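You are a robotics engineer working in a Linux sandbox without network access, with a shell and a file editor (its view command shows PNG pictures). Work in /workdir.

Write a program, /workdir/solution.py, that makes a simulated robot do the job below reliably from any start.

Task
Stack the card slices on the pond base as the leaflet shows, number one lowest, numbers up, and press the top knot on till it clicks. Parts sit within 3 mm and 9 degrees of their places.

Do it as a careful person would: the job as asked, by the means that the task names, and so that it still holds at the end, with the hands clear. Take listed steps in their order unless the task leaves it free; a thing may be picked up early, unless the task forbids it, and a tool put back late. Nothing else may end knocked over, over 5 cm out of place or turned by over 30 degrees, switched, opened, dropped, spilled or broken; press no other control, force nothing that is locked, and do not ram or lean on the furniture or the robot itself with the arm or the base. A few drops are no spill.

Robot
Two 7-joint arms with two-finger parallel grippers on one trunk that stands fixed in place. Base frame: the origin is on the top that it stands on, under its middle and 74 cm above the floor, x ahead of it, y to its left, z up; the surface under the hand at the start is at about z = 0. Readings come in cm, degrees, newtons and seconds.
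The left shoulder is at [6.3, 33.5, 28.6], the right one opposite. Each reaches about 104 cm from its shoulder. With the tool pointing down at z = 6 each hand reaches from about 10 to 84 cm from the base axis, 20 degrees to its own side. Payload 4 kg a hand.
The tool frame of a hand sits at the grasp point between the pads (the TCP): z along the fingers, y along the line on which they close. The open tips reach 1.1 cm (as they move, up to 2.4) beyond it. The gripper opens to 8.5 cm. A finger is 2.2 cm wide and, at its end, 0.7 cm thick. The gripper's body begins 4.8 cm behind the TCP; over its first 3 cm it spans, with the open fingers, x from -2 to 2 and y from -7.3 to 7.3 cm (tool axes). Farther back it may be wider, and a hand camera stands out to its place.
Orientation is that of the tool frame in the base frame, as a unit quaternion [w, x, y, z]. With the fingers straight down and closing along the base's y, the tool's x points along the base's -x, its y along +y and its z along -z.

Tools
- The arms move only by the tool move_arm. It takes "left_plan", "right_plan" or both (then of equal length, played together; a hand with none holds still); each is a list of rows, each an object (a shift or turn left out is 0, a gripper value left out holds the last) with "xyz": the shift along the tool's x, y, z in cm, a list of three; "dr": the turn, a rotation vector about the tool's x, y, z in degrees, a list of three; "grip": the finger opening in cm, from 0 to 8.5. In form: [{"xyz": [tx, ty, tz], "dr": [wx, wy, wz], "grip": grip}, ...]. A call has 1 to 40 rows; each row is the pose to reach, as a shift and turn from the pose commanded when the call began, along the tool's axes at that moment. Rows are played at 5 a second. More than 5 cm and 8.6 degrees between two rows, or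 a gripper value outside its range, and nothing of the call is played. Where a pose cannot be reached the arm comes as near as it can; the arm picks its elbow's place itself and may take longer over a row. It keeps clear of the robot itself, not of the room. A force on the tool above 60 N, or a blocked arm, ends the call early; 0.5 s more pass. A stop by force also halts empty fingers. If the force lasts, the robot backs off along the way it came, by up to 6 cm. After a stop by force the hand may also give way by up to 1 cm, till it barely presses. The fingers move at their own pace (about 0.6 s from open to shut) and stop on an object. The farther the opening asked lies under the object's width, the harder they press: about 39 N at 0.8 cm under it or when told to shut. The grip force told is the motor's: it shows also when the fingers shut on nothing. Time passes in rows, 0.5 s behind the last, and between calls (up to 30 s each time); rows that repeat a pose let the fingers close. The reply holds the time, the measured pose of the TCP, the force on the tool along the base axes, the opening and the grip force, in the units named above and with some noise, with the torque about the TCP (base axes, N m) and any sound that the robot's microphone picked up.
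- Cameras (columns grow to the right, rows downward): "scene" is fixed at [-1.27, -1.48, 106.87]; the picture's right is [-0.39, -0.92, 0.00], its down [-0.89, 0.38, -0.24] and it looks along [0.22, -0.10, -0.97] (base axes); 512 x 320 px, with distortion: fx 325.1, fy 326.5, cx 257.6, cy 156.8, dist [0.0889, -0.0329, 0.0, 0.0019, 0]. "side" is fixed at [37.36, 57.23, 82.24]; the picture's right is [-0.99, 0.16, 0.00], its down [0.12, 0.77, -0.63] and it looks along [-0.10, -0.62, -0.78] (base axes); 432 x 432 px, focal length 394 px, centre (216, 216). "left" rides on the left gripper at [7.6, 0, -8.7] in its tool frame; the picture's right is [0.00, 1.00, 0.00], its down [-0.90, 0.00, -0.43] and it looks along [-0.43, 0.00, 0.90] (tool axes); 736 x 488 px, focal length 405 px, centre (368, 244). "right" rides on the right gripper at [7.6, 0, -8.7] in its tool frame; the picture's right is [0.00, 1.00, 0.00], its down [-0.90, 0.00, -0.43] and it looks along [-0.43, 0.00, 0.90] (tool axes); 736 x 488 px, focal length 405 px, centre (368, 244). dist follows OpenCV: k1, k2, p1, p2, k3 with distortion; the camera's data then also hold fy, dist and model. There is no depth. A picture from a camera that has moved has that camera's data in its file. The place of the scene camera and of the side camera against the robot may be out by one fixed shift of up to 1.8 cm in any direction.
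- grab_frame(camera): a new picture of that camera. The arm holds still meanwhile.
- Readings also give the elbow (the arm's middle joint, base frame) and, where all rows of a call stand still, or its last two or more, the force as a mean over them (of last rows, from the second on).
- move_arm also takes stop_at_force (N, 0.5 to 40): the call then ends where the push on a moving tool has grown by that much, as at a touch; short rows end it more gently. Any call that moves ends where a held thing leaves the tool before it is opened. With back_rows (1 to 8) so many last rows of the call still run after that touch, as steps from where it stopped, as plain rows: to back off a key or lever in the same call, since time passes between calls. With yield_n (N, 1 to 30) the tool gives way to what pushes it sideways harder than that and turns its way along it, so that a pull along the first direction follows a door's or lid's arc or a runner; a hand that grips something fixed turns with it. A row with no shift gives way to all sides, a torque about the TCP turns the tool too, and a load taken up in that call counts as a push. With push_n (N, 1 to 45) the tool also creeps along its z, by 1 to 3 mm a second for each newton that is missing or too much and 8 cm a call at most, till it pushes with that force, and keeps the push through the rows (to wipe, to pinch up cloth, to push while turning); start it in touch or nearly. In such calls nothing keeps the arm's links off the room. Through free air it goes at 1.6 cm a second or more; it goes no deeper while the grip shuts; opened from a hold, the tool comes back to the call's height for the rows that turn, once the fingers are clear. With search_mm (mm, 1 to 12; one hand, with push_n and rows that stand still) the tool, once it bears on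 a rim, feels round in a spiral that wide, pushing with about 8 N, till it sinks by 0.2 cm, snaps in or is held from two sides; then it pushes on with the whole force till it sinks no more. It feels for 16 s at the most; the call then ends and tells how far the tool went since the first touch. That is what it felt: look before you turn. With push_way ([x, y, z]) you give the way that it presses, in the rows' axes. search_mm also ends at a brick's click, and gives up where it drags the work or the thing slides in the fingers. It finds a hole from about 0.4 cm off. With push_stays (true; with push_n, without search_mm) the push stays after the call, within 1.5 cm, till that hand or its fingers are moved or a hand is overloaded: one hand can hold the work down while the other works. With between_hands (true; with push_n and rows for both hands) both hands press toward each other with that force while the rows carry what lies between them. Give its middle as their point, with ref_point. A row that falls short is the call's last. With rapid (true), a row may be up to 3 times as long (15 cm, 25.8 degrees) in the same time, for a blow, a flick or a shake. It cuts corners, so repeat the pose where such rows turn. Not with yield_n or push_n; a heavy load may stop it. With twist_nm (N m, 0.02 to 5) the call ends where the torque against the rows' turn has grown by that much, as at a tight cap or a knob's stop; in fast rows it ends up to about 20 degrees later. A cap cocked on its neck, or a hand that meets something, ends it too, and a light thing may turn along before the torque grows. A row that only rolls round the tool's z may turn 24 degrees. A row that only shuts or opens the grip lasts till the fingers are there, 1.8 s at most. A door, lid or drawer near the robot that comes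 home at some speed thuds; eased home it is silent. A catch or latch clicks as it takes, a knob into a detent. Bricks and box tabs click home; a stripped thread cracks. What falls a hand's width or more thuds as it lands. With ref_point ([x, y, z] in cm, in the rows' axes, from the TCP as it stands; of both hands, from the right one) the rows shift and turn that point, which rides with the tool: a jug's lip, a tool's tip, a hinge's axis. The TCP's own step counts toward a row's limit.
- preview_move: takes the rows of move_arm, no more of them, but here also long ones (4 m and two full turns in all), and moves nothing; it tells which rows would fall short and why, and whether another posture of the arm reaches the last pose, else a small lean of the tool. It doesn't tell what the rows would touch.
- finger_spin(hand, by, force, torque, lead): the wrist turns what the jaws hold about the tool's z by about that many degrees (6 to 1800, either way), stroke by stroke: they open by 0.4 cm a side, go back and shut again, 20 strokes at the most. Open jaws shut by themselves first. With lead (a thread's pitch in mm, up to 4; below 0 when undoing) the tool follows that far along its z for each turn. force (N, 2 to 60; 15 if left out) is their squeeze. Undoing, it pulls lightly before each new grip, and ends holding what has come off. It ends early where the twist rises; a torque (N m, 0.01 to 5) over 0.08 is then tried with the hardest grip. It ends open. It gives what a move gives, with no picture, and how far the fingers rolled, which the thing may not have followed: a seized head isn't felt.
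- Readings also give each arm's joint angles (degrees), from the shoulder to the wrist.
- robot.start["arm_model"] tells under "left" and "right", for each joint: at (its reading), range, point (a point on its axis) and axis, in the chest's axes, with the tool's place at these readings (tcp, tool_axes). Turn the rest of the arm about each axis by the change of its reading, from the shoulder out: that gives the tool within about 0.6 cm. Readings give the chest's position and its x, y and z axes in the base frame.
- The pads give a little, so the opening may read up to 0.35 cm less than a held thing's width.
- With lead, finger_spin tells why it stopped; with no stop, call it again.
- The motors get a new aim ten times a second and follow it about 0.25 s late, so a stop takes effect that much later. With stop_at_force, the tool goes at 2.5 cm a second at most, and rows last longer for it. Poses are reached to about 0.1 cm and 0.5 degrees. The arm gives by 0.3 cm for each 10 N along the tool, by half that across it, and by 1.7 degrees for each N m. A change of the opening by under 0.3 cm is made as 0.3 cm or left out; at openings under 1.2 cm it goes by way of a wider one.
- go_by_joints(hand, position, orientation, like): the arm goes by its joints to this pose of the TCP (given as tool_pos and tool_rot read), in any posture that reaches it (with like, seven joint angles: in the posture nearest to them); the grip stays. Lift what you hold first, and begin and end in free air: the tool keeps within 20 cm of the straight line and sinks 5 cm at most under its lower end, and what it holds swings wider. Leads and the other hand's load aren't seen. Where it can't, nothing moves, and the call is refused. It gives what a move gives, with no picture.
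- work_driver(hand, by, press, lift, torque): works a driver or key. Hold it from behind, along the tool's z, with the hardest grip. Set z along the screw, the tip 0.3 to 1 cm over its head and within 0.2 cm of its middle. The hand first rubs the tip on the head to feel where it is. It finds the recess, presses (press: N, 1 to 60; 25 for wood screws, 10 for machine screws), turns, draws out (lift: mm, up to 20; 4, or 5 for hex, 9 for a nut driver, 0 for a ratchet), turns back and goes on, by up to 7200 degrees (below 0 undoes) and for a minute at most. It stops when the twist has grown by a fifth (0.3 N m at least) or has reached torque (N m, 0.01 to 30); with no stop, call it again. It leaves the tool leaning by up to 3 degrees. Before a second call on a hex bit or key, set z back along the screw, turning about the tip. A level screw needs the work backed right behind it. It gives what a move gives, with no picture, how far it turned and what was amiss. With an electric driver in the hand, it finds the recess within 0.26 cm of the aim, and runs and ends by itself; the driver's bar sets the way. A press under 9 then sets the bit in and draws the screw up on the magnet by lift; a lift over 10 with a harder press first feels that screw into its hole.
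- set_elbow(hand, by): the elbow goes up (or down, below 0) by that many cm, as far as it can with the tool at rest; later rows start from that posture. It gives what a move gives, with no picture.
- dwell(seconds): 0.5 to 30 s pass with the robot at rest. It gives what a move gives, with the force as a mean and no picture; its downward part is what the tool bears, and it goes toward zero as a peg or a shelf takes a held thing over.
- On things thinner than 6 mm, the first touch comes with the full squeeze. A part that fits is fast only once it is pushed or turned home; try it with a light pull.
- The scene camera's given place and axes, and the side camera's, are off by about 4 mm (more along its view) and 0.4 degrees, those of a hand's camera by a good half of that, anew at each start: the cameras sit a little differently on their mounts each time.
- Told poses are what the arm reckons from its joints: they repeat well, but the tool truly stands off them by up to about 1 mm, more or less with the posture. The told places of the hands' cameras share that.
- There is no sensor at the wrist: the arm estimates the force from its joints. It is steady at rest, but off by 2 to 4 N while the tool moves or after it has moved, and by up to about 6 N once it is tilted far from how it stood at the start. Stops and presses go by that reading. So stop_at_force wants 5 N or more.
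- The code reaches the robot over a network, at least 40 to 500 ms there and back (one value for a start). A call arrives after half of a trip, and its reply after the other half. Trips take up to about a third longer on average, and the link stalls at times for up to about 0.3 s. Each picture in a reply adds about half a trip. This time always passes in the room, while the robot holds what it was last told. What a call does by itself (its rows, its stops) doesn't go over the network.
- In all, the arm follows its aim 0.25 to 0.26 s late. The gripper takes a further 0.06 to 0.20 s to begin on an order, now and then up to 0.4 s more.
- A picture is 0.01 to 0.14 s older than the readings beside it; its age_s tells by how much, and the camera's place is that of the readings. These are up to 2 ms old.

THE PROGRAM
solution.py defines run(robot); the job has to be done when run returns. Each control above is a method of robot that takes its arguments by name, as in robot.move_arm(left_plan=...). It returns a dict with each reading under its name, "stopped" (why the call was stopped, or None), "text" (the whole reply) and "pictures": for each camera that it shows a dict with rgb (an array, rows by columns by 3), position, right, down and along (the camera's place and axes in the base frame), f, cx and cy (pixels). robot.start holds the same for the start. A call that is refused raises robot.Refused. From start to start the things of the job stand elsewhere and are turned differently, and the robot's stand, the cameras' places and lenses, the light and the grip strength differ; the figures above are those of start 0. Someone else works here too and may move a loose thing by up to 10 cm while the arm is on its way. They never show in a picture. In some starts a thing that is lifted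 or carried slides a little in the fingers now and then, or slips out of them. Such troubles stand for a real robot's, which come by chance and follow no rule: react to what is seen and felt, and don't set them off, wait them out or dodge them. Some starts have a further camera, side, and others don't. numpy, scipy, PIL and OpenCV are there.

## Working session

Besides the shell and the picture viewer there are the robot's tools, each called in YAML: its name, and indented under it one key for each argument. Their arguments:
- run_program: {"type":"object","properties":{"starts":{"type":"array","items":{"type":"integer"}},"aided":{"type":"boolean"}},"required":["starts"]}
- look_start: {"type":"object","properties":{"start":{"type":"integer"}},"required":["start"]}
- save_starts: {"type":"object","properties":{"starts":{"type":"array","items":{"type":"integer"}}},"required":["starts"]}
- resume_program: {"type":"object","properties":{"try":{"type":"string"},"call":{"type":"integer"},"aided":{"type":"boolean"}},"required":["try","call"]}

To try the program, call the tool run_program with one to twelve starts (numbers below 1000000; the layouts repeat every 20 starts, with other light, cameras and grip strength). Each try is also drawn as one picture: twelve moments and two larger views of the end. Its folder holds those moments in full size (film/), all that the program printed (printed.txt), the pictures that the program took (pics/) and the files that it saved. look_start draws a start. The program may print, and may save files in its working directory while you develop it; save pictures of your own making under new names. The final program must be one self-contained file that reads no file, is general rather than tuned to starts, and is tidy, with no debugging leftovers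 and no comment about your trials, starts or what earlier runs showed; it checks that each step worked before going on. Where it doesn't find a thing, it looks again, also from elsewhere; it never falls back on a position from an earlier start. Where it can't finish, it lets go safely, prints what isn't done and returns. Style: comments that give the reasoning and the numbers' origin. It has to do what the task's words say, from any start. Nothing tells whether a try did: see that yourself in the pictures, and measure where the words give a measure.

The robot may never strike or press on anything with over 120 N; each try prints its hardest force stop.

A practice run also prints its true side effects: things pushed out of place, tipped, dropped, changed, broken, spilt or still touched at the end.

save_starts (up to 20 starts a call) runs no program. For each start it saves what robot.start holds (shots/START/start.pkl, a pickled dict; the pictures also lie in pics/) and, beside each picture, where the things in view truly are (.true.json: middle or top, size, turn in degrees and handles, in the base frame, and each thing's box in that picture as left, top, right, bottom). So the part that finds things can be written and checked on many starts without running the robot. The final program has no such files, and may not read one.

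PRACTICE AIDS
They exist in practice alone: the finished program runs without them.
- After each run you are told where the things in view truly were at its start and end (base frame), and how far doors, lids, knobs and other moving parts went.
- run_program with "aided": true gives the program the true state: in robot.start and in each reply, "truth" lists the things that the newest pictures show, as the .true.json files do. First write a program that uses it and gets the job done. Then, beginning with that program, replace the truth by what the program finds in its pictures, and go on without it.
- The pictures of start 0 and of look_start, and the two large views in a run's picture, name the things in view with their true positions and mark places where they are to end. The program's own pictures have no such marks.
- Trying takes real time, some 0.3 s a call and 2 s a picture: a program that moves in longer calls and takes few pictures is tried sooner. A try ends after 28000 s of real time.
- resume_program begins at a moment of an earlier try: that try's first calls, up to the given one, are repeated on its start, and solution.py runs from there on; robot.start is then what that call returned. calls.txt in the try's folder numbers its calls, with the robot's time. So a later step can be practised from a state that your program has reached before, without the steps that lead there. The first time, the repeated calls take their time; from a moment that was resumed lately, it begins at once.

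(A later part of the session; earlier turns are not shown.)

```bash
cd /workdir && cat parts/40_find.py
```

```text
# --------------------------------------------------------------------------
# Finding things that may lie anywhere on the table.
# --------------------------------------------------------------------------

TABLE = (0.0, 70.0, -66.0, 66.0)   # the x and y range that is searched
# Spreads for fits: a thing that stands on the table, one that stands level, one that may lean.
UPRIGHT = (2.0, 2.0, 0.01, 0.05, 0.05, 3.0)
LEVEL = (1.0, 1.0, 0.3, 0.05, 0.05, 5.0)
LOOSE = (0.6, 0.6, 0.8, 10.0, 10.0, 10.0)


def table_grid(height, per_cm, area=TABLE):
    x, y = np.arange(area[0], area[1], 1 / per_cm), np.arange(area[2], area[3], 1 / per_cm)
    return np.stack(np.broadcast_arrays(x[None], y[:, None], height), -1)


def colour_slopes(views, grid, colour):
    """How a mix of colours rises along x and y of a level grid. All strong edges count alike."""
    slopes = looks = 0
    for view in views:
        pixels = view.project(grid)
        shown = cv2.erode(view.shows(pixels).astype(np.uint8), np.ones((3, 3), np.uint8))
        slope = np.stack(np.gradient(cv2.GaussianBlur(view.sample(pixels) @ np.float32(colour), (0, 0), 0.8))[::-1])
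        slopes = slopes + shown * slope / np.maximum(np.hypot(*slope), 8)
        looks = looks + shown
    return (slopes / np.maximum(looks, 1)).astype(np.float32)


def likely_places(views, points, normals, colour, yaws, count):
    """Slide an outline over the table to where that mix of colours falls most along its normals."""
    per_cm = 1.5
    half = int(per_cm * np.linalg.norm(points[:, :2], axis=1).max()) + 2
    slopes = {z: np.pad(colour_slopes(views, table_grid(z, per_cm), colour), ((0, 0), (half, half), (half, half)))
              for z in np.unique(points[:, 2])}
    grid = table_grid(0, per_cm)
    rows, columns = grid.shape[:2]
    scores = np.zeros((len(yaws), rows, columns), np.float32)
    for score, yaw in zip(scores, yaws):
        cells = np.round(apply(turn("z", yaw), points) * per_cm).astype(int) + half
        for (column, row, _), z, normal in zip(cells, points[:, 2], apply(turn("z", yaw), normals).tolist()):
            window = slopes[z][:, row:row + rows, column:column + columns]
            score -= normal[0] * window[0] + normal[1] * window[1]
    places = []
    for _ in range(count):
        i, row, column = np.unravel_index(np.argmax(scores), scores.shape)
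        places.append(shift(*grid[row, column, :2]) @ turn("z", yaws[i]))
        scores[:, np.linalg.norm(grid - grid[row, column], axis=-1) < 8] = -np.inf
    return places


def quality(found):
    """The share of a fit's edges in view that lie in place, over all views."""
    return np.sum(found.score * found.seen) / max(np.sum(found.seen), 0.3)


def best_fit(fits, bar):
    """Of the fits that are good enough, the pose with the most edges found; else None."""
    fits = [found for found in fits if quality(found) > bar]
    return max(fits, key=lambda found: np.sum(found.score * found.seen)).pose if fits else None


def find_board(views):
    rim = spaced(rectangle(*BOARD), 1.5)
    places = likely_places(views, rim, outwards(rim), (-1, 0, 1), range(-90, 90, 3), 1)
    return best_fit([fit(board_edges, T, views, UPRIGHT, reach=1.2) for T in places], 0.4)


def find_leaflet(views, board):
    # Any long edge looks like the sheet's lower one, so its short sides count as much.
    y = np.arange(-LEAFLET_HALF, LEAFLET_HALF + 0.1, 2)
    points = np.concatenate([np.c_[0 * y, y, 0 * y + LEAFLET_FOOT]] + [leaflet_face(z)[2:] for z in (2, 4, 6, 8)])
    normals = np.array([[-1, 0, 0]] * len(y) + [[0, -2.5, 0], [0, 2.5, 0]] * 4)
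    places = likely_places(views, points, normals, (-1, 0, 1), range(-60, 61, 3), 12)
    places = [T for T in places if (abs((inv(board) @ T)[:2, 3]) - BOARD[:2]).max() > 1.5][:3]  # not the board's edge
    return best_fit([fit(leaflet_edges, T, views, UPRIGHT, reach=1.5, rounds=8) for T in places], 0.4)


def find_base(views, stack):
    """The pond's oval fits either way round; the posts tell which is right."""
    level = BOARD[2] + POND[2]
    rim = spaced(ring(POND[0], POND[1], level), 1.0)
    places = likely_places(views, rim, outwards(rim), (0, 0, 1), range(0, 180, 10), 1)
    starts = [T @ turn("z", way) @ shift(-POND[3], 0, level) for T in places for way in (0, 180)]
    return best_fit([fit(base_edges(stack), T, views, LEVEL, reach=0.8, rounds=8) for T in starts], 0.5)


def dark_spots(view):
    """The pixels of spots as large as a slice's hole that are dark among something bright and warm."""
    per_cm, (x, y) = 8, view.eye[:2]
    reach = 1.5 * view.eye[2]  # farther off, the view is too flat to show holes
    area = (max(x - reach, TABLE[0]), min(x + reach, TABLE[1]), max(y - reach, TABLE[2]), min(y + reach, TABLE[3]))
    pixels = view.project(table_grid(1.5, per_cm, area))
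    image = cv2.GaussianBlur(view.sample(pixels), (0, 0), 0.8)
    filled = cv2.morphologyEx(image, cv2.MORPH_CLOSE, cv2.getStructuringElement(cv2.MORPH_ELLIPSE, (15, 15)))
    dark = cv2.GaussianBlur(1 - image[..., 0] / (filled[..., 0] + 1), (0, 0), 2.0)
    peak = (dark == cv2.dilate(dark, np.ones((9, 9), np.uint8))) & (dark > 0.15) & view.shows(pixels)
    spots = []
    for row, column in np.argwhere(peak & (filled[..., 0] > np.maximum(filled[..., 2] - 5, 90))):
        around = np.round(ring(0.95, 0.95, n=12)[:, :2] * per_cm).astype(int) + [row, column]
        around = np.clip(around, 0, np.array(dark.shape) - 1)
        reds = np.sort(image[around[:, 0], around[:, 1], 0])
        if reds[3] > 1.2 * image[row, column, 0]:  # the number may darken a quarter of the ring
            spots.append(pixels[row, column])
    return spots


LEANS = np.array([(turn("z", way) @ turn("y", lean))[:3, 2] for lean, ways in ((0, 1), (13, 6), (26, 10), (39, 12))
                  for way in np.arange(ways) * 360 / ways])
RIM_STEPS = {number: spaced(RIM[number], 0.7 if number in BODY else 0.5) for number in SLICES}
RIM_BANDS = {number: np.array([rim + THICK * UP + side * outwards(rim) for side in (-0.22, 0.22)])
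             for number, rim in RIM_STEPS.items()}


def slice_guesses(view, spot, others, number, grounds):
    """Poses of a slice that rests on the ground with its square hole at that spot.

    A body slice has its round hole at one of the other spots.
    """
    ray, rays = view.ray(spot), np.array([view.ray(other) for other in (others if number in BODY else [spot])])
    cases = np.indices((len(LEANS), len(rays), len(grounds))).reshape(3, -1)
    normals, second, ground = LEANS[cases[0]], rays[cases[1]], grounds[cases[2]]
    height = ground + THICK
    for _ in range(2):  # the hole's height and the slice's heading depend on each other
        hole = view.eye + np.outer((height - view.eye[2]) / ray[2], ray)
        depth = np.sum((hole - view.eye) * normals, 1) / np.minimum(np.sum(normals * second, 1), -0.05)
        heading = view.eye + depth[:, None] * second - hole if number in BODY else np.cross([0, HOLE_GAP, 0], normals)
        rots = np.stack([unit(heading), np.cross(normals, unit(heading)), normals], 2)
        height = ground + THICK * normals[:, 2] - (rots[:, 2] @ RIM_STEPS[number].T).min(1)
    poses = np.tile(np.eye(4), (len(rots), 1, 1))
    poses[:, :3, :3], poses[:, :3, 3] = rots, hole - THICK * normals
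    return poses[abs(np.linalg.norm(heading, axis=1) - HOLE_GAP) < 0.4] if number in BODY else poses


def best_guess(view, number, poses):
    """The pose with the most of its rim between the face's colour and another, and that share."""
    pixels = view.project(RIM_BANDS[number][:, None] @ poses[:, :3, :3].transpose(0, 2, 1) + poses[:, None, :3, 3])
    inner, outer = view.sample(pixels)
    face = np.median(inner, 1, keepdims=True)
    alike = np.clip(1.5 - np.linalg.norm(inner - face, axis=-1) / 50, 0, 1) * (inner[..., 0] > inner[..., 2] - 5)
    shown = view.shows(pixels[1])
    score = np.sum(shown * alike * np.clip(np.linalg.norm(outer - inner, axis=-1) / 30, 0, 1), 1)
    score = score / np.maximum(shown.sum(1), 0.7 * shown.shape[1]) - 0.3 * (1 - poses[:, 2, 2])
    return poses[np.argmax(score)], score.max()


def number_box(number):
    """Points all over the printed number: between the holes, or beside a disc's hole."""
    if number in BODY:
        return table_grid(THICK, 8, (1.2, 2.6, -0.9, 0.9)).reshape(-1, 3)
    width = (0.2 if number < EYES else 0.33) * DISC[number]
    return table_grid(THICK, 12, (-width, width, -0.88 * DISC[number], -0.72)).reshape(-1, 3)


def darkness(views, T, points):
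    """How much darker than the slice's face these points of it are, as a mean over the last axis."""
    total = weights = 0
    for view in views:
        pixels = view.project(apply(T, points))
        face = np.percentile(view.sample(view.project(apply(T, ring(1.1, 1.1, THICK))))[:, 0], 80)
        weight = view.shows(pixels) * view.scale(T[:3, 3])**2
        total = total + np.sum(weight * (1 - view.sample(pixels)[..., 0] / (face + 1)), -1)
        weights = weights + np.sum(weight, -1)
    return total / np.maximum(weights, 1e-6)


def turned_to_number(views, T, number):
    """Turn a disc about its axis till the square hole's corners and the number lie as printed."""
    turns = [turn("z", yaw) for yaw in range(0, 360, 5)]
    compass = ring(0.63, 0.63, THICK, n=8)  # in the hole towards its corners, on the face between them
    corners, sides, printed = (darkness(views, T, np.array([apply(t, p) for t in turns]))
                               for p in (compass[1::2], compass[::2], number_box(number)))
    return T @ turns[np.argmax(corners - sides + printed)]


def fit_slice(views, T, number, spread=LOOSE, reach=0.4):
    """Fit a slice of which the place is roughly known, and of a disc not the heading."""
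    pivot = middle_of(number)
    if number in DISC:
        plain = fit(slice_edges(number, plain=True), T, views, spread, reach, 4, pivot=pivot).pose
        T, reach = turned_to_number(views, plain, number), 0.15
    return fit(slice_edges(number), T, views, spread, reach, pivot=pivot)


def is_orange(colours):
    """Between red and yellow in hue, and far more saturated than the wood."""
    red, green, blue = np.moveaxis(colours, -1, 0)
    hue = (green - blue) / np.maximum(red - blue, 1)
    return (red > 80) & (red - blue > 0.45 * red) & (hue > 0.15) & (hue < 0.58)


def merit_of(found, number, views, world):
    """How sure it is that a fit shows this part: about 1 for the right one, under 0.6 for none."""
    # A slice of nearly the same size fits too, but then it floats or is sunk in.
    merit = quality(found) - 0.2 * max(abs(world.air_under(number, found.pose)) - 0.3, 0)
    if number == BEAK:
        top = apply(found.pose, ring(0.4, 0.4, BEAK_SHAPE[2], -3.1, 8))
        merit += 0.4 * max(is_orange(view.sample(view.project(top))).mean() for view in views) - 0.2
    return merit - 0.4 * (1 - found.seen.max())


def find_slices(view, numbers, world):
    """The slices with these numbers that a view shows, as {number: (merit, pose)}."""
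    spots = dark_spots(view)
    places = [view.cast(spot, 1.5) for spot in spots]
    options = []
    for spot, place in zip(spots, places):
        others = [s for s, p in zip(spots, places) if 0.5 < np.linalg.norm(p - place) / HOLE_GAP < 1.4]
        grounds = np.unique(world.ground(place + ring(2.5, 2.5, n=8)))
        guesses = {n: slice_guesses(view, spot, others, n, grounds) for n in numbers if others or n in DISC}
        guesses = {n: best_guess(view, n, poses) for n, poses in guesses.items() if len(poses)}
        bar = max([0.4] + [0.8 * score for _, score in guesses.values()])
        options += [(score, n, spot, T) for n, (T, score) in guesses.items() if score >= bar]
    fits, taken = [], np.zeros_like(view.hidden)
    for _, number, spot, T in sorted(options, key=lambda option: -option[0]):
        if view.shows(spot, taken):
            found = fit_slice([view], T, number)
            fits.append((merit_of(found, number, [view], world), number, spot, found.pose))
            if number in BODY and fits[-1][0] > 0.93:  # no need to try its number and round hole too
                taken |= view.cover([apply(found.pose, solids_of(number)[0])])
    chosen, taken = {}, np.zeros_like(view.hidden)
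    for merit, number, spot, T in sorted(fits, key=lambda entry: -entry[0]):
        if merit > 0.55 and number not in chosen and view.shows(spot, taken):
            chosen[number] = (merit, T)
            taken |= view.cover([apply(T, solids_of(number)[0])])
    return chosen


def find_knot(view, world):
    """The knot as (merit, pose), or None. The beak, the pond's arrow and the leaflet are orange too."""
    known = [apply(T, s) for n, T in world.parts.items() if n != KNOT for s in solids_of(n)]
    known.append(apply(world.base, ARROW))
    orange = is_orange(cv2.GaussianBlur(view.image, (0, 0), 0.8)) & ((view.cover(known, 3) | view.hidden) == 0)
    blobs = cv2.morphologyEx(orange.astype(np.uint8), cv2.MORPH_OPEN, np.ones((3, 3), np.uint8))
    _, _, stats, centres = cv2.connectedComponentsWithStats(blobs)
    options = []
    for area, pixel in zip(stats[1:, cv2.CC_STAT_AREA], centres[1:]):
        middle = view.cast(pixel, world.ground(view.cast(pixel, KNOT_RADIUS)) + KNOT_RADIUS)
        # Its outline covers 2.4 to 3.8 square cm.
        if 1.0 < area / view.scale(middle)**2 < 7.0 and TABLE[0] < middle[0] < TABLE[1]:
            found = fit_knot([view], middle)
            options.append((merit_of(found, KNOT, [view], world), found.pose))
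    return max((option for option in options if option[0] > 0.6), key=lambda option: option[0], default=None)


def fit_knot(views, middle):
    """The knot rests on its side, on its cone or on its foot, with any heading."""
    rests = [(0, 0)] + [(yaw, tilt) for yaw in range(0, 360, 45) for tilt in (90, 125)]
    spread, pivot = (0.5, 0.5, 0.4, 12.0, 12.0, 25.0), middle_of(KNOT)
    starts = [pose(middle) @ turn("z", yaw) @ turn("y", tilt) @ pose(-pivot) for yaw, tilt in rests]
    return max((fit(knot_edges, T, views, spread, 0.4, 5, pivot=pivot) for T in starts), key=quality)
```

```bash
cd /workdir && cat parts/50_world.py parts/60_arm.py
```

```text
# --------------------------------------------------------------------------
# What stands where, and how near a hand comes to it.
# --------------------------------------------------------------------------

def sheet(corners, step):
    """Points all over a flat four-sided face."""
    a, b, _, d = corners
    u, v = (np.linspace(0, 1, int(np.linalg.norm(side) / step) + 2) for side in (b - a, d - a))
    return (a + u[:, None, None] * (b - a) + v[None, :, None] * (d - a)).reshape(-1, 3)


def skin_of(number):
    """Points about 4 mm apart on a part's surface."""
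    if number == KNOT:
        return np.r_[knot_solid()[::4], ring(KNOT_RADIUS, KNOT_RADIUS, KNOT_SHOULDER / 2, n=12)]
    rim, middle = RIM[number], middle_of(number) * [1, 1, 0]
    face = [spaced(middle + share * (rim - middle), 0.8) + THICK * UP for share in (0.25, 0.5, 0.75)]
    wall = [spaced(rim, 0.4) + z * UP for z in (0, THICK / 2, THICK)]
    return np.concatenate(face + wall + solids_of(number)[1:])


def balls(points, radius=0.0):
    return np.c_[points, np.full(len(points), radius)]


SKIN = {number: skin_of(number) for number in PARTS}
POSTS_SKIN = np.concatenate([rectangle(POST, POST, z) for z in np.arange(0, POST_HEIGHT + 0.1, 0.55)]
                            + [ring(PEG, PEG, z, n=8) for z in (PEG_TOP - 0.5, PEG_TOP)]
                            + [ring(DOWEL, DOWEL, z, HOLE_GAP, 6) for z in np.linspace(0, DOWEL_TOP, 12)])
LEAFLET_SKIN = np.concatenate([sheet(leaflet_face(4.0), 0.5), sheet(leaflet_face(), 1.0)]
                              + [spaced(leaflet_solid()[corners], 1.0) for corners in ([0, 3, 5], [1, 2, 4])])
# The mast between the arms and the two columns that they stand on, as rows of balls.
TRUNK = np.concatenate([balls(np.linspace((0, 0, 0), (0, 0, 70), 30), 7.5)]
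                       + [balls(np.linspace((6, y, 0), (6, y, 30), 16), 5.5) for y in (-33, 33)])


class Hand:
    """A hand, with what it holds, as blocks in the tool frame."""

    def __init__(self, opening, load=None, held=None):
        blocks = finger_blocks(opening) + HAND_BODY
        if load:
            (x0, y0, z0), (x1, y1, z1) = SKIN[load].min(0), SKIN[load].max(0)
            blocks = blocks + [apply(held, block((x0, x1, y0, y1, z0), (x0, x1, y0, y1, z1)))]
        blocks = np.array(blocks)
        a, b, c = (blocks[:, corners] for corners in ([0, 4, 0, 2, 0, 1], [1, 5, 1, 3, 2, 3], [2, 6, 4, 6, 4, 5]))
        normals = unit(np.cross(b - a, c - a))
        normals *= np.sign(np.sum(normals * (a - blocks.mean(1, keepdims=True)), -1, keepdims=True))
        self.normals, self.offsets = normals.reshape(-1, 3), np.sum(normals * a, -1).ravel()
        self.corners = blocks.reshape(-1, 3)
        self.low, self.high = self.corners.min(0), self.corners.max(0)

    def room(self, T, obstacles):
        """The distance to the nearest of these balls, if that is under 2 cm."""
        local, margin = apply(inv(T), obstacles[:, :3]), obstacles[:, 3:] + 2
        near = ((local > self.low - margin) & (local < self.high + margin)).all(1)
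        if not near.any():
            return 2.0
        sides = (local[near] @ self.normals.T - self.offsets).reshape(near.sum(), -1, 6)
        return min(2.0, np.min(sides.max(2).min(1) - obstacles[near, 3]))

    def lowest(self, T):
        return apply(T, self.corners)[:, 2].min()


class World:
    def __init__(self):
        self.board = self.leaflet = self.base = None
        self.parts = {}   # the poses of the loose parts, by number
        self.stack = 0    # how many parts are on the post

    def seat(self, number):
        return self.base @ shift(z=POST_HEIGHT if number == KNOT else (number - 1) * THICK)

    def stack_solids(self):
        solids = [apply(self.base, s) for s in post_solids()]
        return solids + [apply(self.seat(n), s) for n in range(1, self.stack + 1) for s in solids_of(n)]

    def ground(self, points):
        """The height of the table, the board or the pond under these points."""
        on_board = (abs(apply(inv(self.board), points)[..., :2]) < BOARD[:2]).all(-1)
        oval = (apply(inv(self.base), points)[..., :2] - [POND[3], 0]) / POND[:2]
        return np.where(np.sum(oval**2, -1) < 1, BOARD[2] + POND[2], on_board * BOARD[2])

    def air_under(self, number, T):
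        """The gap between a part and what it should rest on; below 0 it would be sunk in."""
        points = apply(T, SKIN[number])
        return np.min(points[:, 2] - self.ground(points))


class Obstacles:
    """All that a hand must keep off just now, but for the part that it is after."""

    def __init__(self, world, other_arm, but=None):
        self.world = world
        self.things, self.steps = np.r_[TRUNK, other_arm], np.zeros((0, 4))
        if world.base is not None:
            loose = [apply(T, SKIN[n]) for n, T in world.parts.items() if n != but]
            fixed = [apply(world.base, POSTS_SKIN), apply(world.leaflet, LEAFLET_SKIN)]
            self.things = np.r_[self.things, balls(np.concatenate(loose + fixed))]
            stacked = [apply(world.seat(n), SKIN[n]) for n in range(1, world.stack + 1)]
            edges = [apply(world.board, spaced(rectangle(*BOARD), 0.5)), apply(world.base, spaced(POND_RIM, 0.5))]
            self.steps = balls(np.concatenate(stacked + edges))

    def room(self, hand, T):
        """The hand's distance from the things and from the walls just beyond the table."""
        corners = apply(T, hand.corners)
        return min(hand.room(T, self.things), TABLE[1] - 3 - corners[:, 0].max(), TABLE[3] - 5 - abs(corners[:, 1]).max())

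    def air(self, hand, T):
        """The hand's height over the table, the board, the pond and the stack."""
        corners = apply(T, hand.corners)
        ground = self.world.ground(corners) if self.world.base is not None else 0
        return min(hand.room(T, self.steps), np.min(corners[:, 2] - ground))

# --------------------------------------------------------------------------
# Moving an arm.
# --------------------------------------------------------------------------

UPPER_ARM, FOREARM, WRIST = 42.08, 31.43, 30.95  # from the arm model's joint axes
ROW_SHIFT, ROW_TURN = 4.5, 8.0                   # a row may have 5 cm and 8.6 degrees
OVER_POST = BOARD[2] + POND[2] + PEG_TOP + 3.0   # long ways are made above this height


class Setback(Exception):
    """A step did not work out."""


def lifted(T, by):
    return shift(z=by) @ T


def straight(start, goal, step=ROW_SHIFT):
    distance, angle = gap(start, goal)
    count = int(max(1, np.ceil(distance / step), np.ceil(angle / ROW_TURN)))
    return [between(start, goal, (i + 1) / count) for i in range(count)]


class Arm:
    def __init__(self, robot, side, world):
        self.robot, self.side, self.world = robot, side, world
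        self.outward = 1 if side == "left" else -1
        model = robot.start["arm_model"][side]
        self.limits = np.array(model["range"])
        self.signs = np.array([-self.outward, 1, self.outward, 1, self.outward, 1, self.outward])  # mirror images
        self.shoulder = np.array(robot.start["chest position"]) + [*model["point"][0][:2], 0]
        self.park = hand_pose((34, 42 * self.outward, 34), 90 * self.outward, 8)  # looks down on its end of the table
        self.other = None
        self.load, self.held = None, None   # the number of the part in the hand and its pose in the tool frame
        self.mount = MOUNT
        self.bias = np.zeros(3)             # from the tool's reading to where the camera's data have it
        self.note(robot.start)

    def note(self, reply):
        w, x, y, z = reply[self.side + "_tool_rot"]
        self.at = pose(reply[self.side + "_tool_pos"] + self.bias, Rotation.from_quat([x, y, z, w]).as_matrix())
        self.joints = np.array(reply[self.side + "_joint angles"])
        self.opening = reply[self.side + "_opening"]
        self.force = np.array(reply[self.side + "_contact_force"])

    def picture(self):
        return self.robot.grab_frame(camera=self.side)["pictures"][self.side]

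    def look(self):
        view = View(self.picture(), self.mount, self.opening)
        self.bias = self.bias + view.tool[:3, 3] - self.at[:3, 3]
        self.at = view.tool
        if self.load:
            view.hide([apply(view.tool @ self.held, s) for s in solids_of(self.load)])
        return view

    def posture(self, T):
        """The joint angles for a pose with the elbow straight up, or None if it is out of reach."""
        way = T[:3, 3] - WRIST * T[:3, 2] - self.shoulder
        length = np.linalg.norm(way)
        cos = (length**2 - UPPER_ARM**2 - FOREARM**2) / (2 * UPPER_ARM * FOREARM)
        if abs(cos) >= 1:
            return None
        bend = np.arccos(cos)
        lean = np.arccos(way[2] / length) - np.arctan2(FOREARM * np.sin(bend), UPPER_ARM + FOREARM * cos)
        heading, lean, bend = np.degrees([np.arctan2(way[1], way[0]), lean, bend])
        M = (turn("z", heading) @ turn("y", lean + bend)).T @ T
        wrist = np.degrees([np.arctan2(M[1, 2], M[0, 2]), np.arccos(np.clip(M[2, 2], -1, 1)), np.arctan2(-M[2, 1], M[2, 0])])
        q = np.r_[heading, lean, 0, bend, wrist] * self.signs
        return q if (q > self.limits[:, 0] + 2).all() and (q < self.limits[:, 1] - 2).all() else None

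    def chain(self, q):
        """The frames of the elbow, the wrist and the tool at these joint angles."""
        a = q * self.signs
        elbow = pose(self.shoulder) @ turn("z", a[0]) @ turn("y", a[1]) @ turn("z", a[2]) @ shift(z=UPPER_ARM)
        wrist = elbow @ turn("y", a[3]) @ shift(z=FOREARM)
        return elbow, wrist, wrist @ turn("z", a[4]) @ turn("y", a[5]) @ turn("z", a[6] + 180) @ shift(z=WRIST)

    def strain(self, T):
        """A cost for nearing a joint's limit or a straight wrist, where the arm follows badly."""
        q = self.posture(T)
        if q is None or q[5] < 12 or abs(q[6]) > 165:
            return np.inf
        return 0.1 * (max(abs(q[6]) - 125, 0) + max(abs(q[4]) - 110, 0) + max(30 - q[5], 0) + max(q[5] - 100, 0)
                      + 3 * max(q[3] - 136, 0) + max(35 - q[3], 0))

    def bulk(self, q):
        """The arm as a row of balls."""
        elbow, wrist, tool = self.chain(q)
        links = [self.shoulder, elbow[:3, 3], wrist[:3, 3], apply(tool, (0, 0, -10))]
        return np.concatenate([balls(np.linspace(a, b, 10), 7.0) for a, b in zip(links, links[1:])]
                              + [balls(apply(tool, [(0, 0, -3), (5, 0, -11)]), 8.0)])

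    def obstacles(self, but=None):
        return Obstacles(self.world, self.other.bulk(self.other.joints), but or self.load)

    def swing(self, start, goal):
        """Rows along which all joints turn evenly, so that none meets its limit; the tool doesn't sag."""
        first, last = self.posture(start), self.posture(goal)
        if first is None or last is None:
            return None
        rows, before = [start], start
        for share in np.linspace(0, 1, int(abs(last - first).max() / 1.2) + 3)[1:]:
            T = self.chain(first + share * (last - first))[2]
            T[2, 3] = max(T[2, 3], start[2, 3] + share * (goal[2, 3] - start[2, 3]))
            distance, angle = gap(rows[-1], T)
            if distance > ROW_SHIFT or angle > ROW_TURN:
                rows.append(before)
            before = T
        return rows[1:] + [goal]

    def route(self, start, goal, hand, obstacles):
        """Rows from start to goal that keep the hand clear, or None: straight if it is near, else up and over."""
        def room(T):
            return min(obstacles.room(hand, T), obstacles.air(hand, T))

        distance, angle = gap(start, goal)
        ways = [straight(start, goal)] if distance < 14 and angle < 35 else []
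        for height in (OVER_POST, OVER_POST + 6, OVER_POST + 14):
            top, over = (lifted(T, max(height - hand.lowest(T), 0.01)) for T in (start, goal))
            across = self.swing(top, over)
            if across:
                ways.append(straight(start, top) + across + straight(over, goal))
        needed = min(1.2, room(start), room(goal)) - 0.1
        for rows in ways:
            steps = [T for a, b in zip([start] + rows, rows) for T in straight(a, b, 2.3)]
            postures = [self.posture(T) for T in steps]
            if all(q is not None for q in postures) and abs(np.diff(postures, axis=0)).max(initial=0) < 45:
                if all(room(T) >= needed for T in steps):
                    return rows
        return None

    def plan_of(self, poses):
        moves = [inv(self.at) @ T for T in poses]
        return [{"xyz": D[:3, 3].tolist(), "dr": np.degrees(rotvec(D[:3, :3])).tolist()} for D in moves]

    def reaches(self, poses):
        """Ask the robot, which also knows where it would meet itself."""
        picked = np.unique(np.linspace(0, len(poses) - 1, 40).round().astype(int))
        try:
            reply = self.robot.preview_move(**{self.side + "_plan": self.plan_of([poses[i] for i in picked])})
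        except self.robot.Refused:
            return False
        return "fall short" not in reply["text"]

    def play(self, poses, grip=None, **options):
        """Go through these poses, in as many calls as it takes. Gives the last reply."""
        while True:
            count = 1
            while count < min(40, len(poses)) and gap(self.at, poses[count])[1] < 160:
                count += 1
            plan = self.plan_of(poses[:count])
            if grip is not None:
                plan[0]["grip"] = float(np.clip(grip, 0, FULL_OPEN))
            reply = self.robot.move_arm(**{self.side + "_plan": plan}, **options)
            self.note(reply)
            if reply["stopped"] or count == len(poses):
                return reply
            poses = straight(self.at, poses[count]) + poses[count + 1:]

    def move(self, poses, grip=None):
        """A move through free air, which has to arrive."""
        reply = self.play(poses, grip)
        distance, angle = gap(self.at, poses[-1])
        if reply["stopped"] or distance > 1.0 or angle > 3:
            raise Setback(f"the {self.side} hand did not arrive ({reply['stopped'] or 'it fell short'})")

    def travel(self, goal, grip=None):
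        hand = Hand(max(self.opening, grip or 0), self.load, self.held)
        rows = self.route(self.at, goal, hand, self.obstacles())
        if rows is None:
            raise Setback(f"the {self.side} hand has no free way")
        self.move(rows, grip)

    def settle(self, goal):
        """Poses are reached to about 1 mm but read to 0.1 mm, so the rest can be made up."""
        for _ in range(3):
            distance, angle = gap(self.at, goal)
            if distance > 0.025 or angle > 0.2:
                self.move(straight(self.at, goal))

    def set_grip(self, opening):
        return self.play([self.at], opening)

    def raise_elbow(self):
        """The plans count on an elbow that is up. Bring it there if it leans or the arm is twisted."""
        goal = self.at if self.posture(self.at) is not None else hand_pose(self.at[:3, 3], 25 * self.outward)
        wanted = self.posture(goal)
        if wanted is None:
            return
        now, then = (self.chain(q)[0][:3, 3] for q in (self.joints, wanted))
        if np.linalg.norm(now - then) > 12 or abs(self.joints - wanted).max() > 60:
            x, y, z, w = Rotation.from_matrix(goal[:3, :3]).as_quat()
            try:
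                self.note(self.robot.go_by_joints(hand=self.side, position=goal[:3, 3].tolist(),
                                                  orientation=[w, x, y, z], like=wanted.tolist()))
            except self.robot.Refused:
                pass

    def retire(self):
        if gap(self.at, self.park)[0] > 2:
            self.travel(self.park)
            self.raise_elbow()
```

```bash
cd /workdir && cat parts/70_plan.py dev/load.py tmp/plan1.py dev/arm0.py
```

```text
# --------------------------------------------------------------------------
# Choosing a grasp that works both where a part lies and where it has to go.
# --------------------------------------------------------------------------

HOVER, LOOK = 5.0, 13.0   # heights over a part from which the hand looks before it takes it


class Grasp:
    """The tool's pose in a part's frame, the width between the pads and a cost for how poorly it holds."""

    def __init__(self, tool, width, cost, exact=True):
        self.tool, self.width, self.cost = tool, width, cost
        self.exact = exact  # else it only serves to lay the part down somewhere better


def slice_grasps(number, T):
    """Slices are taken by their edge, with the hand upright or pitched about the closing line."""
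    up = T[2, :3]  # in the slice's frame
    if number in BODY:
        lines = [(heading, aside) for heading in (0, 180) for aside in (0, -1.5, 1.5, -3, 3)]
    else:
        level = np.degrees(np.arctan2(up[1], up[0]))  # closing along the line that it leans about
        lines = [(heading, 0) for heading in [*range(0, 360, 15), level, level + 180]]
    for heading, aside in lines:
        frame = shift(middle_of(number)[0] + aside) @ turn("z", heading)
        rim = apply(inv(frame), SKIN[number])
        width = 2 * (DISC[number] if number in DISC else rim[abs(rim[:, 0]) < 0.7, 1].max())
        slope = np.degrees(np.arcsin(up @ frame[:3, 1]))
        cost = 1.5 * abs(aside)
        if number == EYES and 7 < abs(wrap(2 * heading)) / 2 < 70:
            cost += 4  # a pad would rest on an eye, which stands 38 degrees off the beak's line
        for roll in [0] + ([-slope / 2, -0.75 * slope, -slope] if abs(slope) > 6 else []):
            sin, cos = abs(np.sin(np.radians(roll))), np.cos(np.radians(roll))
            across = width * cos + THICK * sin
            for pitch in range(-50, 51, 10):
                for bite in (0.82, 0.62, 0.42):  # how far down the wall the pads' lowest corners reach
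                    # A pitched pad touches only near its lower corner, so the wall is put there.
                    side, inset = (1 if pitch >= 0 else -1), np.interp(abs(pitch), (0, 20), (PAD_HALF, 0.6))
                    tool = (frame @ shift(side * inset, 0, THICK / 2) @ turn("x", roll)
                            @ shift(z=THICK / 2 - bite - width / 2 * sin) @ turn("y", pitch) @ DOWN
                            @ shift(side * PAD_HALF, 0, -tip_reach(across)))
                    yield Grasp(tool, across, cost + 0.06 * abs(pitch) + 0.4 * abs(roll) + 14 * (0.82 - bite),
                                exact=abs(roll) < 8 and abs(aside) < 2)


def knot_grasps(T):
    """The knot is taken across its barrel, with the pads clear of its foot; failing that, any way."""
    reach, barrel = tip_reach(2 * KNOT_RADIUS), np.outer(np.linspace(0, KNOT_SHOULDER, 15), UP)
    up = np.degrees(np.arctan2(T[2, 1], T[2, 0]))
    pad = np.array([(-PAD_HALF, 0, reach), (PAD_HALF, 0, reach)])
    for round_it in ((0, -15, 15, -30, 30) if tilt_of(T) > 30 else range(0, 360, 30)):
        for slant in range(0, 101, 10):  # between the fingers and the knot's axis
            for flip in (0, 180):
                axes = turn("z", up + round_it) @ turn("y", slant) @ DOWN @ turn("z", flip)
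                for beyond in (0.7, 0.5):  # how far the pads pass the knot's axis
                    corners = apply(inv(turn("z", up + round_it)) @ axes, pad)
                    place = (-beyond - corners[:, 0].min() if slant else 0, 0, 0.2 - corners[:, 2].min())
                    tool = pose(apply(turn("z", up + round_it), place)) @ axes
                    line = apply(inv(tool), barrel)
                    touch = KNOT_SHOULDER * np.mean((abs(line[:, 0]) < PAD_HALF - 0.1) & (line[:, 2] < reach - 0.1))
                    if touch > 0.4:
                        yield Grasp(tool, 2 * KNOT_RADIUS, 5 * (1.2 - touch) + 0.02 * slant + 5 * (0.7 - beyond))
    middle = apply(T, middle_of(KNOT))
    for yaw in range(0, 360, 15):
        for pitch in (0, -15, 15):
            for beyond in (0.65, 0.4):
                tool = inv(T) @ hand_pose(middle, yaw, pitch) @ shift(z=beyond - reach + 0.02 * abs(pitch))
                skew = abs(tool[2, 1])  # 0: across the barrel, 1: from end to end
                width = np.ptp(apply(inv(tool), knot_solid())[:, 1])
                yield Grasp(tool, width, 25 * skew * (1 - skew) + 3 * skew + 0.1 * abs(pitch) + 10 * (0.65 - beyond), False)


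class Plan:
    def __init__(self, arm, grasp, opening, target):
        self.arm, self.grasp, self.opening, self.target = arm, grasp, opening, target


def pose_cost(arm, obstacles, hands, T, rise):
    """A cost for having the hand at T and up to rise above it; infinite if it can't be there.

    All that is in the way stands on the table, so a hand that comes straight down is nearest at the end.
    """
    cost = max(arm.strain(T), arm.strain(lifted(T, rise)))
    if cost == np.inf or min(obstacles.air(hand, T) for hand in hands) < 0.08:
        return np.inf
    room = obstacles.room(hands[0], T)
    return cost + 6 * max(0.9 - room, 0) if room > 0.15 else np.inf


def plans(number, T, targets, arms, world, exact=True):
    """Ways to take a part from T to one of the target poses, the best first."""
    grasps = [g for g in (knot_grasps(T) if number == KNOT else slice_grasps(number, T)) if g.exact or not exact]
    obstacles = {arm: Obstacles(world, arm.other.bulk(arm.other.posture(arm.other.park)), number) for arm in arms}
    own, hands = balls(apply(T, SKIN[number])), {}

    def hand(opening):
        key = round(min(opening, FULL_OPEN), 1)
        return hands.get(key) or hands.setdefault(key, Hand(key))

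    queue = []
    for arm in arms:
        for grasp in grasps:
            pick = T @ grasp.tool
            if pick[2, 2] < -0.45:  # the hand comes from above
                # Other things equal, the nearer arm, and a hand that need not turn far.
                cost = grasp.cost - 0.02 * arm.outward * T[1, 3] + 0.01 * gap(arm.at, pick)[1]
                for slack, extra in ((1.6, 0), (0.7, 2)):
                    queue.append((cost + extra, len(queue), Plan(arm, grasp, grasp.width + slack, None)))
    heapq.heapify(queue)
    while queue:
        cost, index, plan = heapq.heappop(queue)
        if plan.target is not None:
            yield plan
            continue
        arm, width, pick = plan.arm, plan.grasp.width, T @ plan.grasp.tool
        cost += pose_cost(arm, obstacles[arm], (hand(plan.opening), hand(width)), pick, LOOK)
        if cost < np.inf and hand(plan.opening).room(pick, own) > 0.15:
            extra, plan.target = best_target(arm, obstacles[arm], (hand(width + 0.9), hand(width)), plan.grasp.tool, targets)
            if extra < np.inf:
                heapq.heappush(queue, (cost + extra, index, plan))


def best_target(arm, obstacles, hands, tool, targets):
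    """The cost and pose of the best of the targets, each (cost, pose), for a part held like this."""
    best = (np.inf, None)
    for cost, T in targets:
        if cost < best[0]:
            cost += pose_cost(arm, obstacles, hands, T @ tool, max(OVER_POST - T[2, 3], 0))
            if cost < best[0]:
                best = (cost, T)
    return best


def seat_targets(number, world):
    """The knot is round and may sit any way round."""
    return [(0, world.seat(number) @ turn("z", yaw)) for yaw in (range(0, 360, 15) if number == KNOT else [0])]


def rest_targets(number, world):
    """Poses in which to let a part go on the most open spot of the board, so that it comes to rest face up."""
    spots = apply(world.board, table_grid(BOARD[2], 0.5, (-10, 8, -26, 26)).reshape(-1, 3))
    things = [apply(T, SKIN[n][::5]) for n, T in world.parts.items() if n != number] + [apply(world.base, POND_RIM)]
    room = np.linalg.norm(spots[:, None, :2] - np.concatenate(things)[:, :2], axis=-1).min(1)
    spot = spots[np.argmax(np.minimum(room, 10) - 0.1 * np.linalg.norm(spots - world.base[:3, 3], axis=1))]
    if number == KNOT:
        leans = [(0.05 * abs(roll), turn("y", 90) @ turn("z", spin) @ turn("y", roll))
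                 for roll in (0, -20, 20) for spin in range(0, 360, 30)]
    else:
        leans = [(0.3 * abs(a) + 0.3 * abs(b), turn("x", a) @ turn("y", b))
                 for a in (0, -10, 10, -20, 20) for b in (0, -12, 12)]
    targets = []
    for cost, lean in leans:
        for yaw in range(0, 360, 45):
            T = turn("z", yaw) @ lean @ pose(-middle_of(number))
            for drop in (0.1, 0.5):
                targets.append((cost + 5 * drop, pose(spot + (drop - apply(T, SKIN[number])[:, 2].min()) * UP) @ T))
    return sorted(targets, key=lambda target: target[0])
import glob,pickle,sys,json,time
for _f in sorted(glob.glob('/workdir/parts/*.py')): exec(compile(open(_f).read(),_f,'exec'))
np.set_printoptions(precision=3,suppress=True,linewidth=200)
sys.path.insert(0,'/workdir/dev')
from vis import hcat,vcat,rect
NUM={(7.4,4.0):1,(9.4,5.2):2,(10.8,5.8):3,(11.8,5.6):4,(12.0,4.8):5,(11.9,3.6):6,(3.0,3.0):7,(3.8,3.8):8,(6.2,4.5):9,(4.8,4.8):10,(4.4,4.4):11,(3.3,3.3):12,(1.8,1.8):13,(42.0,19.3):'L',(66.0,31.0):'B',(17.6,12.8):'P'}
def truth_of(lst): return {NUM[tuple(t['size'][:2])]:t for t in lst}
def true_pose(k,t):
    T=pose(t['centre'])@turn('z',t['yaw'])
    if k=='P': return T@shift(-POND[3],0,-7.65+POND[2]-0.05)
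    if k==13: return T
    xs=np.concatenate(solids_of(k))[:,0]
    return T@shift(-(xs.min()+xs.max())/2,0,-.5)
def pictures(run):
    st,log=pickle.load(open(run+'/log.pkl','rb')); last=st; out=[]
    for n,k,rep in log:
        if n=='grab_frame':
            h=k['camera']
            if h in('left','right'): out.append((h,rep['pictures'][h],last[h+'_opening'],truth_of(rep.get('truth',[]))))
        elif 'left_opening' in rep: last=rep
    return st,out
def draw(view,edges,box=None,z=2,reach=None,pad=15):
    P=np.concatenate([view.project(e.points) for e in edges])
    lo=np.clip(P.min(0)-pad,0,view.size-20).astype(int); hi=np.clip(P.max(0)+pad,lo+20,view.size).astype(int)
    if box: lo,hi=np.array(box[:2]),np.array(box[2:])
    if z is None: z=240/max(hi-lo)
    im=cv2.resize(view.image[lo[1]:hi[1],lo[0]:hi[0],::-1].astype(np.uint8),None,fx=z,fy=z,interpolation=cv2.INTER_CUBIC)
    for e in edges:
        e=e.where(view.shows(view.project(e.points)))
        if not len(e.points): continue
        o,c=find_edge(view,e,2.0)
        for p,oo,cc in zip(view.project(e.points),o,c):
            q=((p-lo+.5)*z-.5)*16
            cv2.circle(im,(int(q[0]),int(q[1])),14,(255,0,0) if abs(oo)<.9 and cc>.5 else (255,0,255),-1,cv2.LINE_AA,4)
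    return im
def calib(p,op):
    v=View(p,MOUNT,op); v.hidden[:]=0; v.camera=MOUNT.copy(); v.eye=MOUNT[:3,3]
    f=fit(finger_edges,np.eye(4),[v],(.2,.2,.2,.25,.25,.25),reach=.35,rounds=8,pivot=MOUNT[:3,3])
    return inv(f.pose)@MOUNT
def true_leaflet(t): return pose([*t['centre'][:2],0])@turn('z',t['yaw']+90)@shift(-9.65)
def true_world(TT):
    w=World(); w.base=true_pose('P',TT['P']); w.leaflet=true_leaflet(TT['L']); w.board=pose([*TT['B']['centre'][:2],0])@turn('z',TT['B']['yaw']+90); return w
def centre_of(k,T):
    xs=np.concatenate(solids_of(k)); return apply(T,(xs.min(0)+xs.max(0))/2)
exec(open('/workdir/dev/load.py').read())
TT=pickle.load(open('tmp/T.pkl','rb'))
class R: pass
def tilt_pose(k,t,w,rng=None):
    # tilt direction unknown: choose the one that rests best
    best=None
    for way in range(0,360,5):
        if k==13:
            T=pose(t['centre'])@turn('z',t['yaw']+90)@turn('y',t['tilt'])@shift(z=-1.1); return T
        xs=np.concatenate(solids_of(k))[:,0]
        T=pose(t['centre'])@turn('z',way)@turn('y',t['tilt'])@turn('z',t['yaw']-way)@shift(-(xs.min()+xs.max())/2,0,-.5)
        P=apply(T,SKIN[k]); a=P[:,2]-w.ground(P); c=abs(a.min())+abs(P[:,2].min())*(t['tilt']>0)
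        if best is None or c<best[0]: best=(c,T)
    return best[1]
for i in range(int(sys.argv[1]),20,2):
    r=R(); r.start=pickle.load(open('shots/%d/start.pkl'%i,'rb')); w=true_world(TT[i])
    L,Rr=Arm(r,'left',w),Arm(r,'right',w); L.other=Rr; Rr.other=L
    for A in (L,Rr): A.at=A.park; A.joints=A.posture(A.park)
    w.parts={k:tilt_pose(k,TT[i][k],w) for k in range(1,14) if k in TT[i]}
    out=[]; t0=time.time()
    for k in range(1,14):
        if k in w.parts:
            T=w.parts[k]; p=next(plans(k,T,seat_targets(k,w),(L,Rr),w),None); tag=''
            if p is None: p=next(plans(k,T,rest_targets(k,w),(L,Rr),w,False),None); tag='RELAY'
            if p is None: out.append('%d:NONE'%k)
            else:
                pk=T@p.grasp.tool; pl=p.target@p.grasp.tool
                out.append('%d:%s%s%.0f/%.0f/%.0f'%(k,tag,p.arm.side[0].upper(),p.grasp.cost,180-tilt_of(pk),180-tilt_of(pl))+('n' if p.opening-p.grasp.width<1 else ''))
                A=p.arm; ob=A.obstacles(k)
                if A.route(A.at,lifted(pk,LOOK),Hand(p.opening),ob) is None: out.append('NOROUTE1')
                if A.route(lifted(pk,5),lifted(pl,max(OVER_POST-p.target[2,3],0)),Hand(p.grasp.width,k,inv(p.grasp.tool)),ob) is None: out.append('NOROUTE2')
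            del w.parts[k]
        w.stack=k
    print(i,' '.join(out),'%.0fs'%(time.time()-t0),flush=True)
exec(open('/workdir/parts/10_geom.py').read())
import pickle
UPPER_ARM, FOREARM, WRIST = 42.08, 31.43, 30.95
MOUNT=pose((7.6,0,-8.7),np.array([[0,1,0],[-0.9028,0,-0.4301],[-0.4301,0,0.9028]]).T)
def zyz(M):
    b = np.arccos(np.clip(M[2, 2], -1, 1))
    if b < 1e-4:
        return np.degrees([0.0, b, np.arctan2(M[1, 0], M[0, 0])])
    return np.degrees([np.arctan2(M[1, 2], M[0, 2]), b, np.arctan2(M[2, 1], -M[2, 0])])
class Arm:
    def __init__(self, robot, side):
        self.robot, self.side = robot, side
        model = robot.start["arm_model"][side]
        self.limits = np.array(model["range"])
        s = 1 if side == "left" else -1
        self.signs = np.array([-s, 1, s, 1, s, 1, s])
        self.shoulder = np.array(robot.start["chest position"]) + [*model["point"][0][:2], 0]
        self.note(robot.start); self.aim=self.at
    def note(self, reply):
        w, x, y, z = reply[self.side + "_tool_rot"]
        self.at = pose(reply[self.side + "_tool_pos"], Rotation.from_quat([x, y, z, w]).as_matrix())
        self.joints = np.array(reply[self.side + "_joint angles"])
        self.opening = reply[self.side + "_opening"]
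    def ik(self,T):
        d = T[:3, 3] - WRIST * T[:3, 2] - self.shoulder
        D = np.linalg.norm(d)
        c = (D * D - UPPER_ARM**2 - FOREARM**2) / (2 * UPPER_ARM * FOREARM)
        if abs(c) >= 1: return None
        bend = np.arccos(c)
        lean = np.arccos(d[2] / D) - np.arctan2(FOREARM * np.sin(bend), UPPER_ARM + FOREARM * c)
        az, lean, bend = np.degrees([np.arctan2(d[1], d[0]), lean, bend])
        rest = inv(turn("z", az) @ turn("y", lean + bend)) @ T @ turn("z", 180)
        q = np.r_[az, lean, 0, bend, zyz(rest)] * self.signs
        ok = (q > self.limits[:, 0] + 3).all() and (q < self.limits[:, 1] - 3).all()
        return q if ok else None
    def fk(self,q):
        a = q * self.signs
        elbow = pose(self.shoulder) @ turn("z", a[0]) @ turn("y", a[1]) @ turn("z", a[2]) @ shift(z=UPPER_ARM)
        wrist = elbow @ turn("y", a[3]) @ shift(z=FOREARM)
        return wrist @ turn("z", a[4]) @ turn("y", a[5]) @ turn("z", a[6] + 180) @ shift(z=WRIST)
    def rows(self,poses,grip=None):
        rows=[]
        for T in poses:
            D=inv(self.aim)@T
            rows.append({'xyz':D[:3,3].tolist(),'dr':np.degrees(rotvec(D[:3,:3])).tolist()})
        if grip is not None: rows[0]['grip']=grip
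        return rows
    def play(self,poses,grip=None,**kw):
        while poses:
            n=1
            while n<min(40,len(poses)) and gap(self.aim,poses[n])[1]<165: n+=1
            rep=self.robot.move_arm(**{self.side+'_plan':self.rows(poses[:n],grip)},**kw)
            self.note(rep); self.aim=poses[n-1]; poses=poses[n:]
            e=gap(self.at,self.aim)
            print(self.side,n,self.aim[:3,3].round(1),np.round(e,2),self.joints,rep['stopped'],rep['time_s'])
            if rep['stopped'] or e[0]>.5: self.aim=self.at; print(rep['text'][:200]); break
        return rep
    def line(self,goal,step=4.5,**kw):
        d,a=gap(self.aim,goal); n=int(max(1,np.ceil(d/step),np.ceil(a/8.2)))
        return self.play([between(self.aim,goal,(i+1)/n) for i in range(n)],**kw)
    def route(self,goal):
        q0,q1=self.ik(self.aim),self.ik(goal)
        dense=[]
        for s in np.linspace(0,1,121):
            T=self.fk(q0+s*(q1-q0)); T[2,3]=max(T[2,3],self.aim[2,3]+s*(goal[2,3]-self.aim[2,3])); dense.append(T)
        out=[];last=self.aim
        for i in range(1,len(dense)):
            d,a=gap(last,dense[i])
            if d>4.7 or a>8.3: last=dense[i-1]; out.append(last)
        return out+[goal]
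    def travel(self,goal,**kw): return self.play(self.route(goal),**kw)
    def jump(self,goal):
        x,y,z,w=Rotation.from_matrix(goal[:3,:3]).as_quat()
        rep=self.robot.go_by_joints(hand=self.side,position=goal[:3,3].tolist(),orientation=[w,x,y,z],like=self.ik(goal).tolist())
        self.note(rep);self.aim=goal; print('jump',self.joints,rep['time_s'])
    def look(self): return self.robot.grab_frame(camera=self.side)
class Rec:
    def __init__(s,robot): s.r=robot;s.log=[];s.start=robot.start;s.Refused=robot.Refused
    def __getattr__(s,n):
        f=getattr(s.r,n)
        def g(**k):
            rep=f(**k); s.log.append((n,k,rep)); return rep
        return g
    def save(s): pickle.dump((s.start,s.log),open('log.pkl','wb'))
NUM={(7.4,4.0):1,(9.4,5.2):2,(10.8,5.8):3,(11.8,5.6):4,(12.0,4.8):5,(11.9,3.6):6,(3.0,3.0):7,(3.8,3.8):8,(6.2,4.5):9,(4.8,4.8):10,(4.4,4.4):11,(3.3,3.3):12,(1.8,1.8):13,(42.0,19.3):'L',(66.0,31.0):'B',(17.6,12.8):'P'}
```

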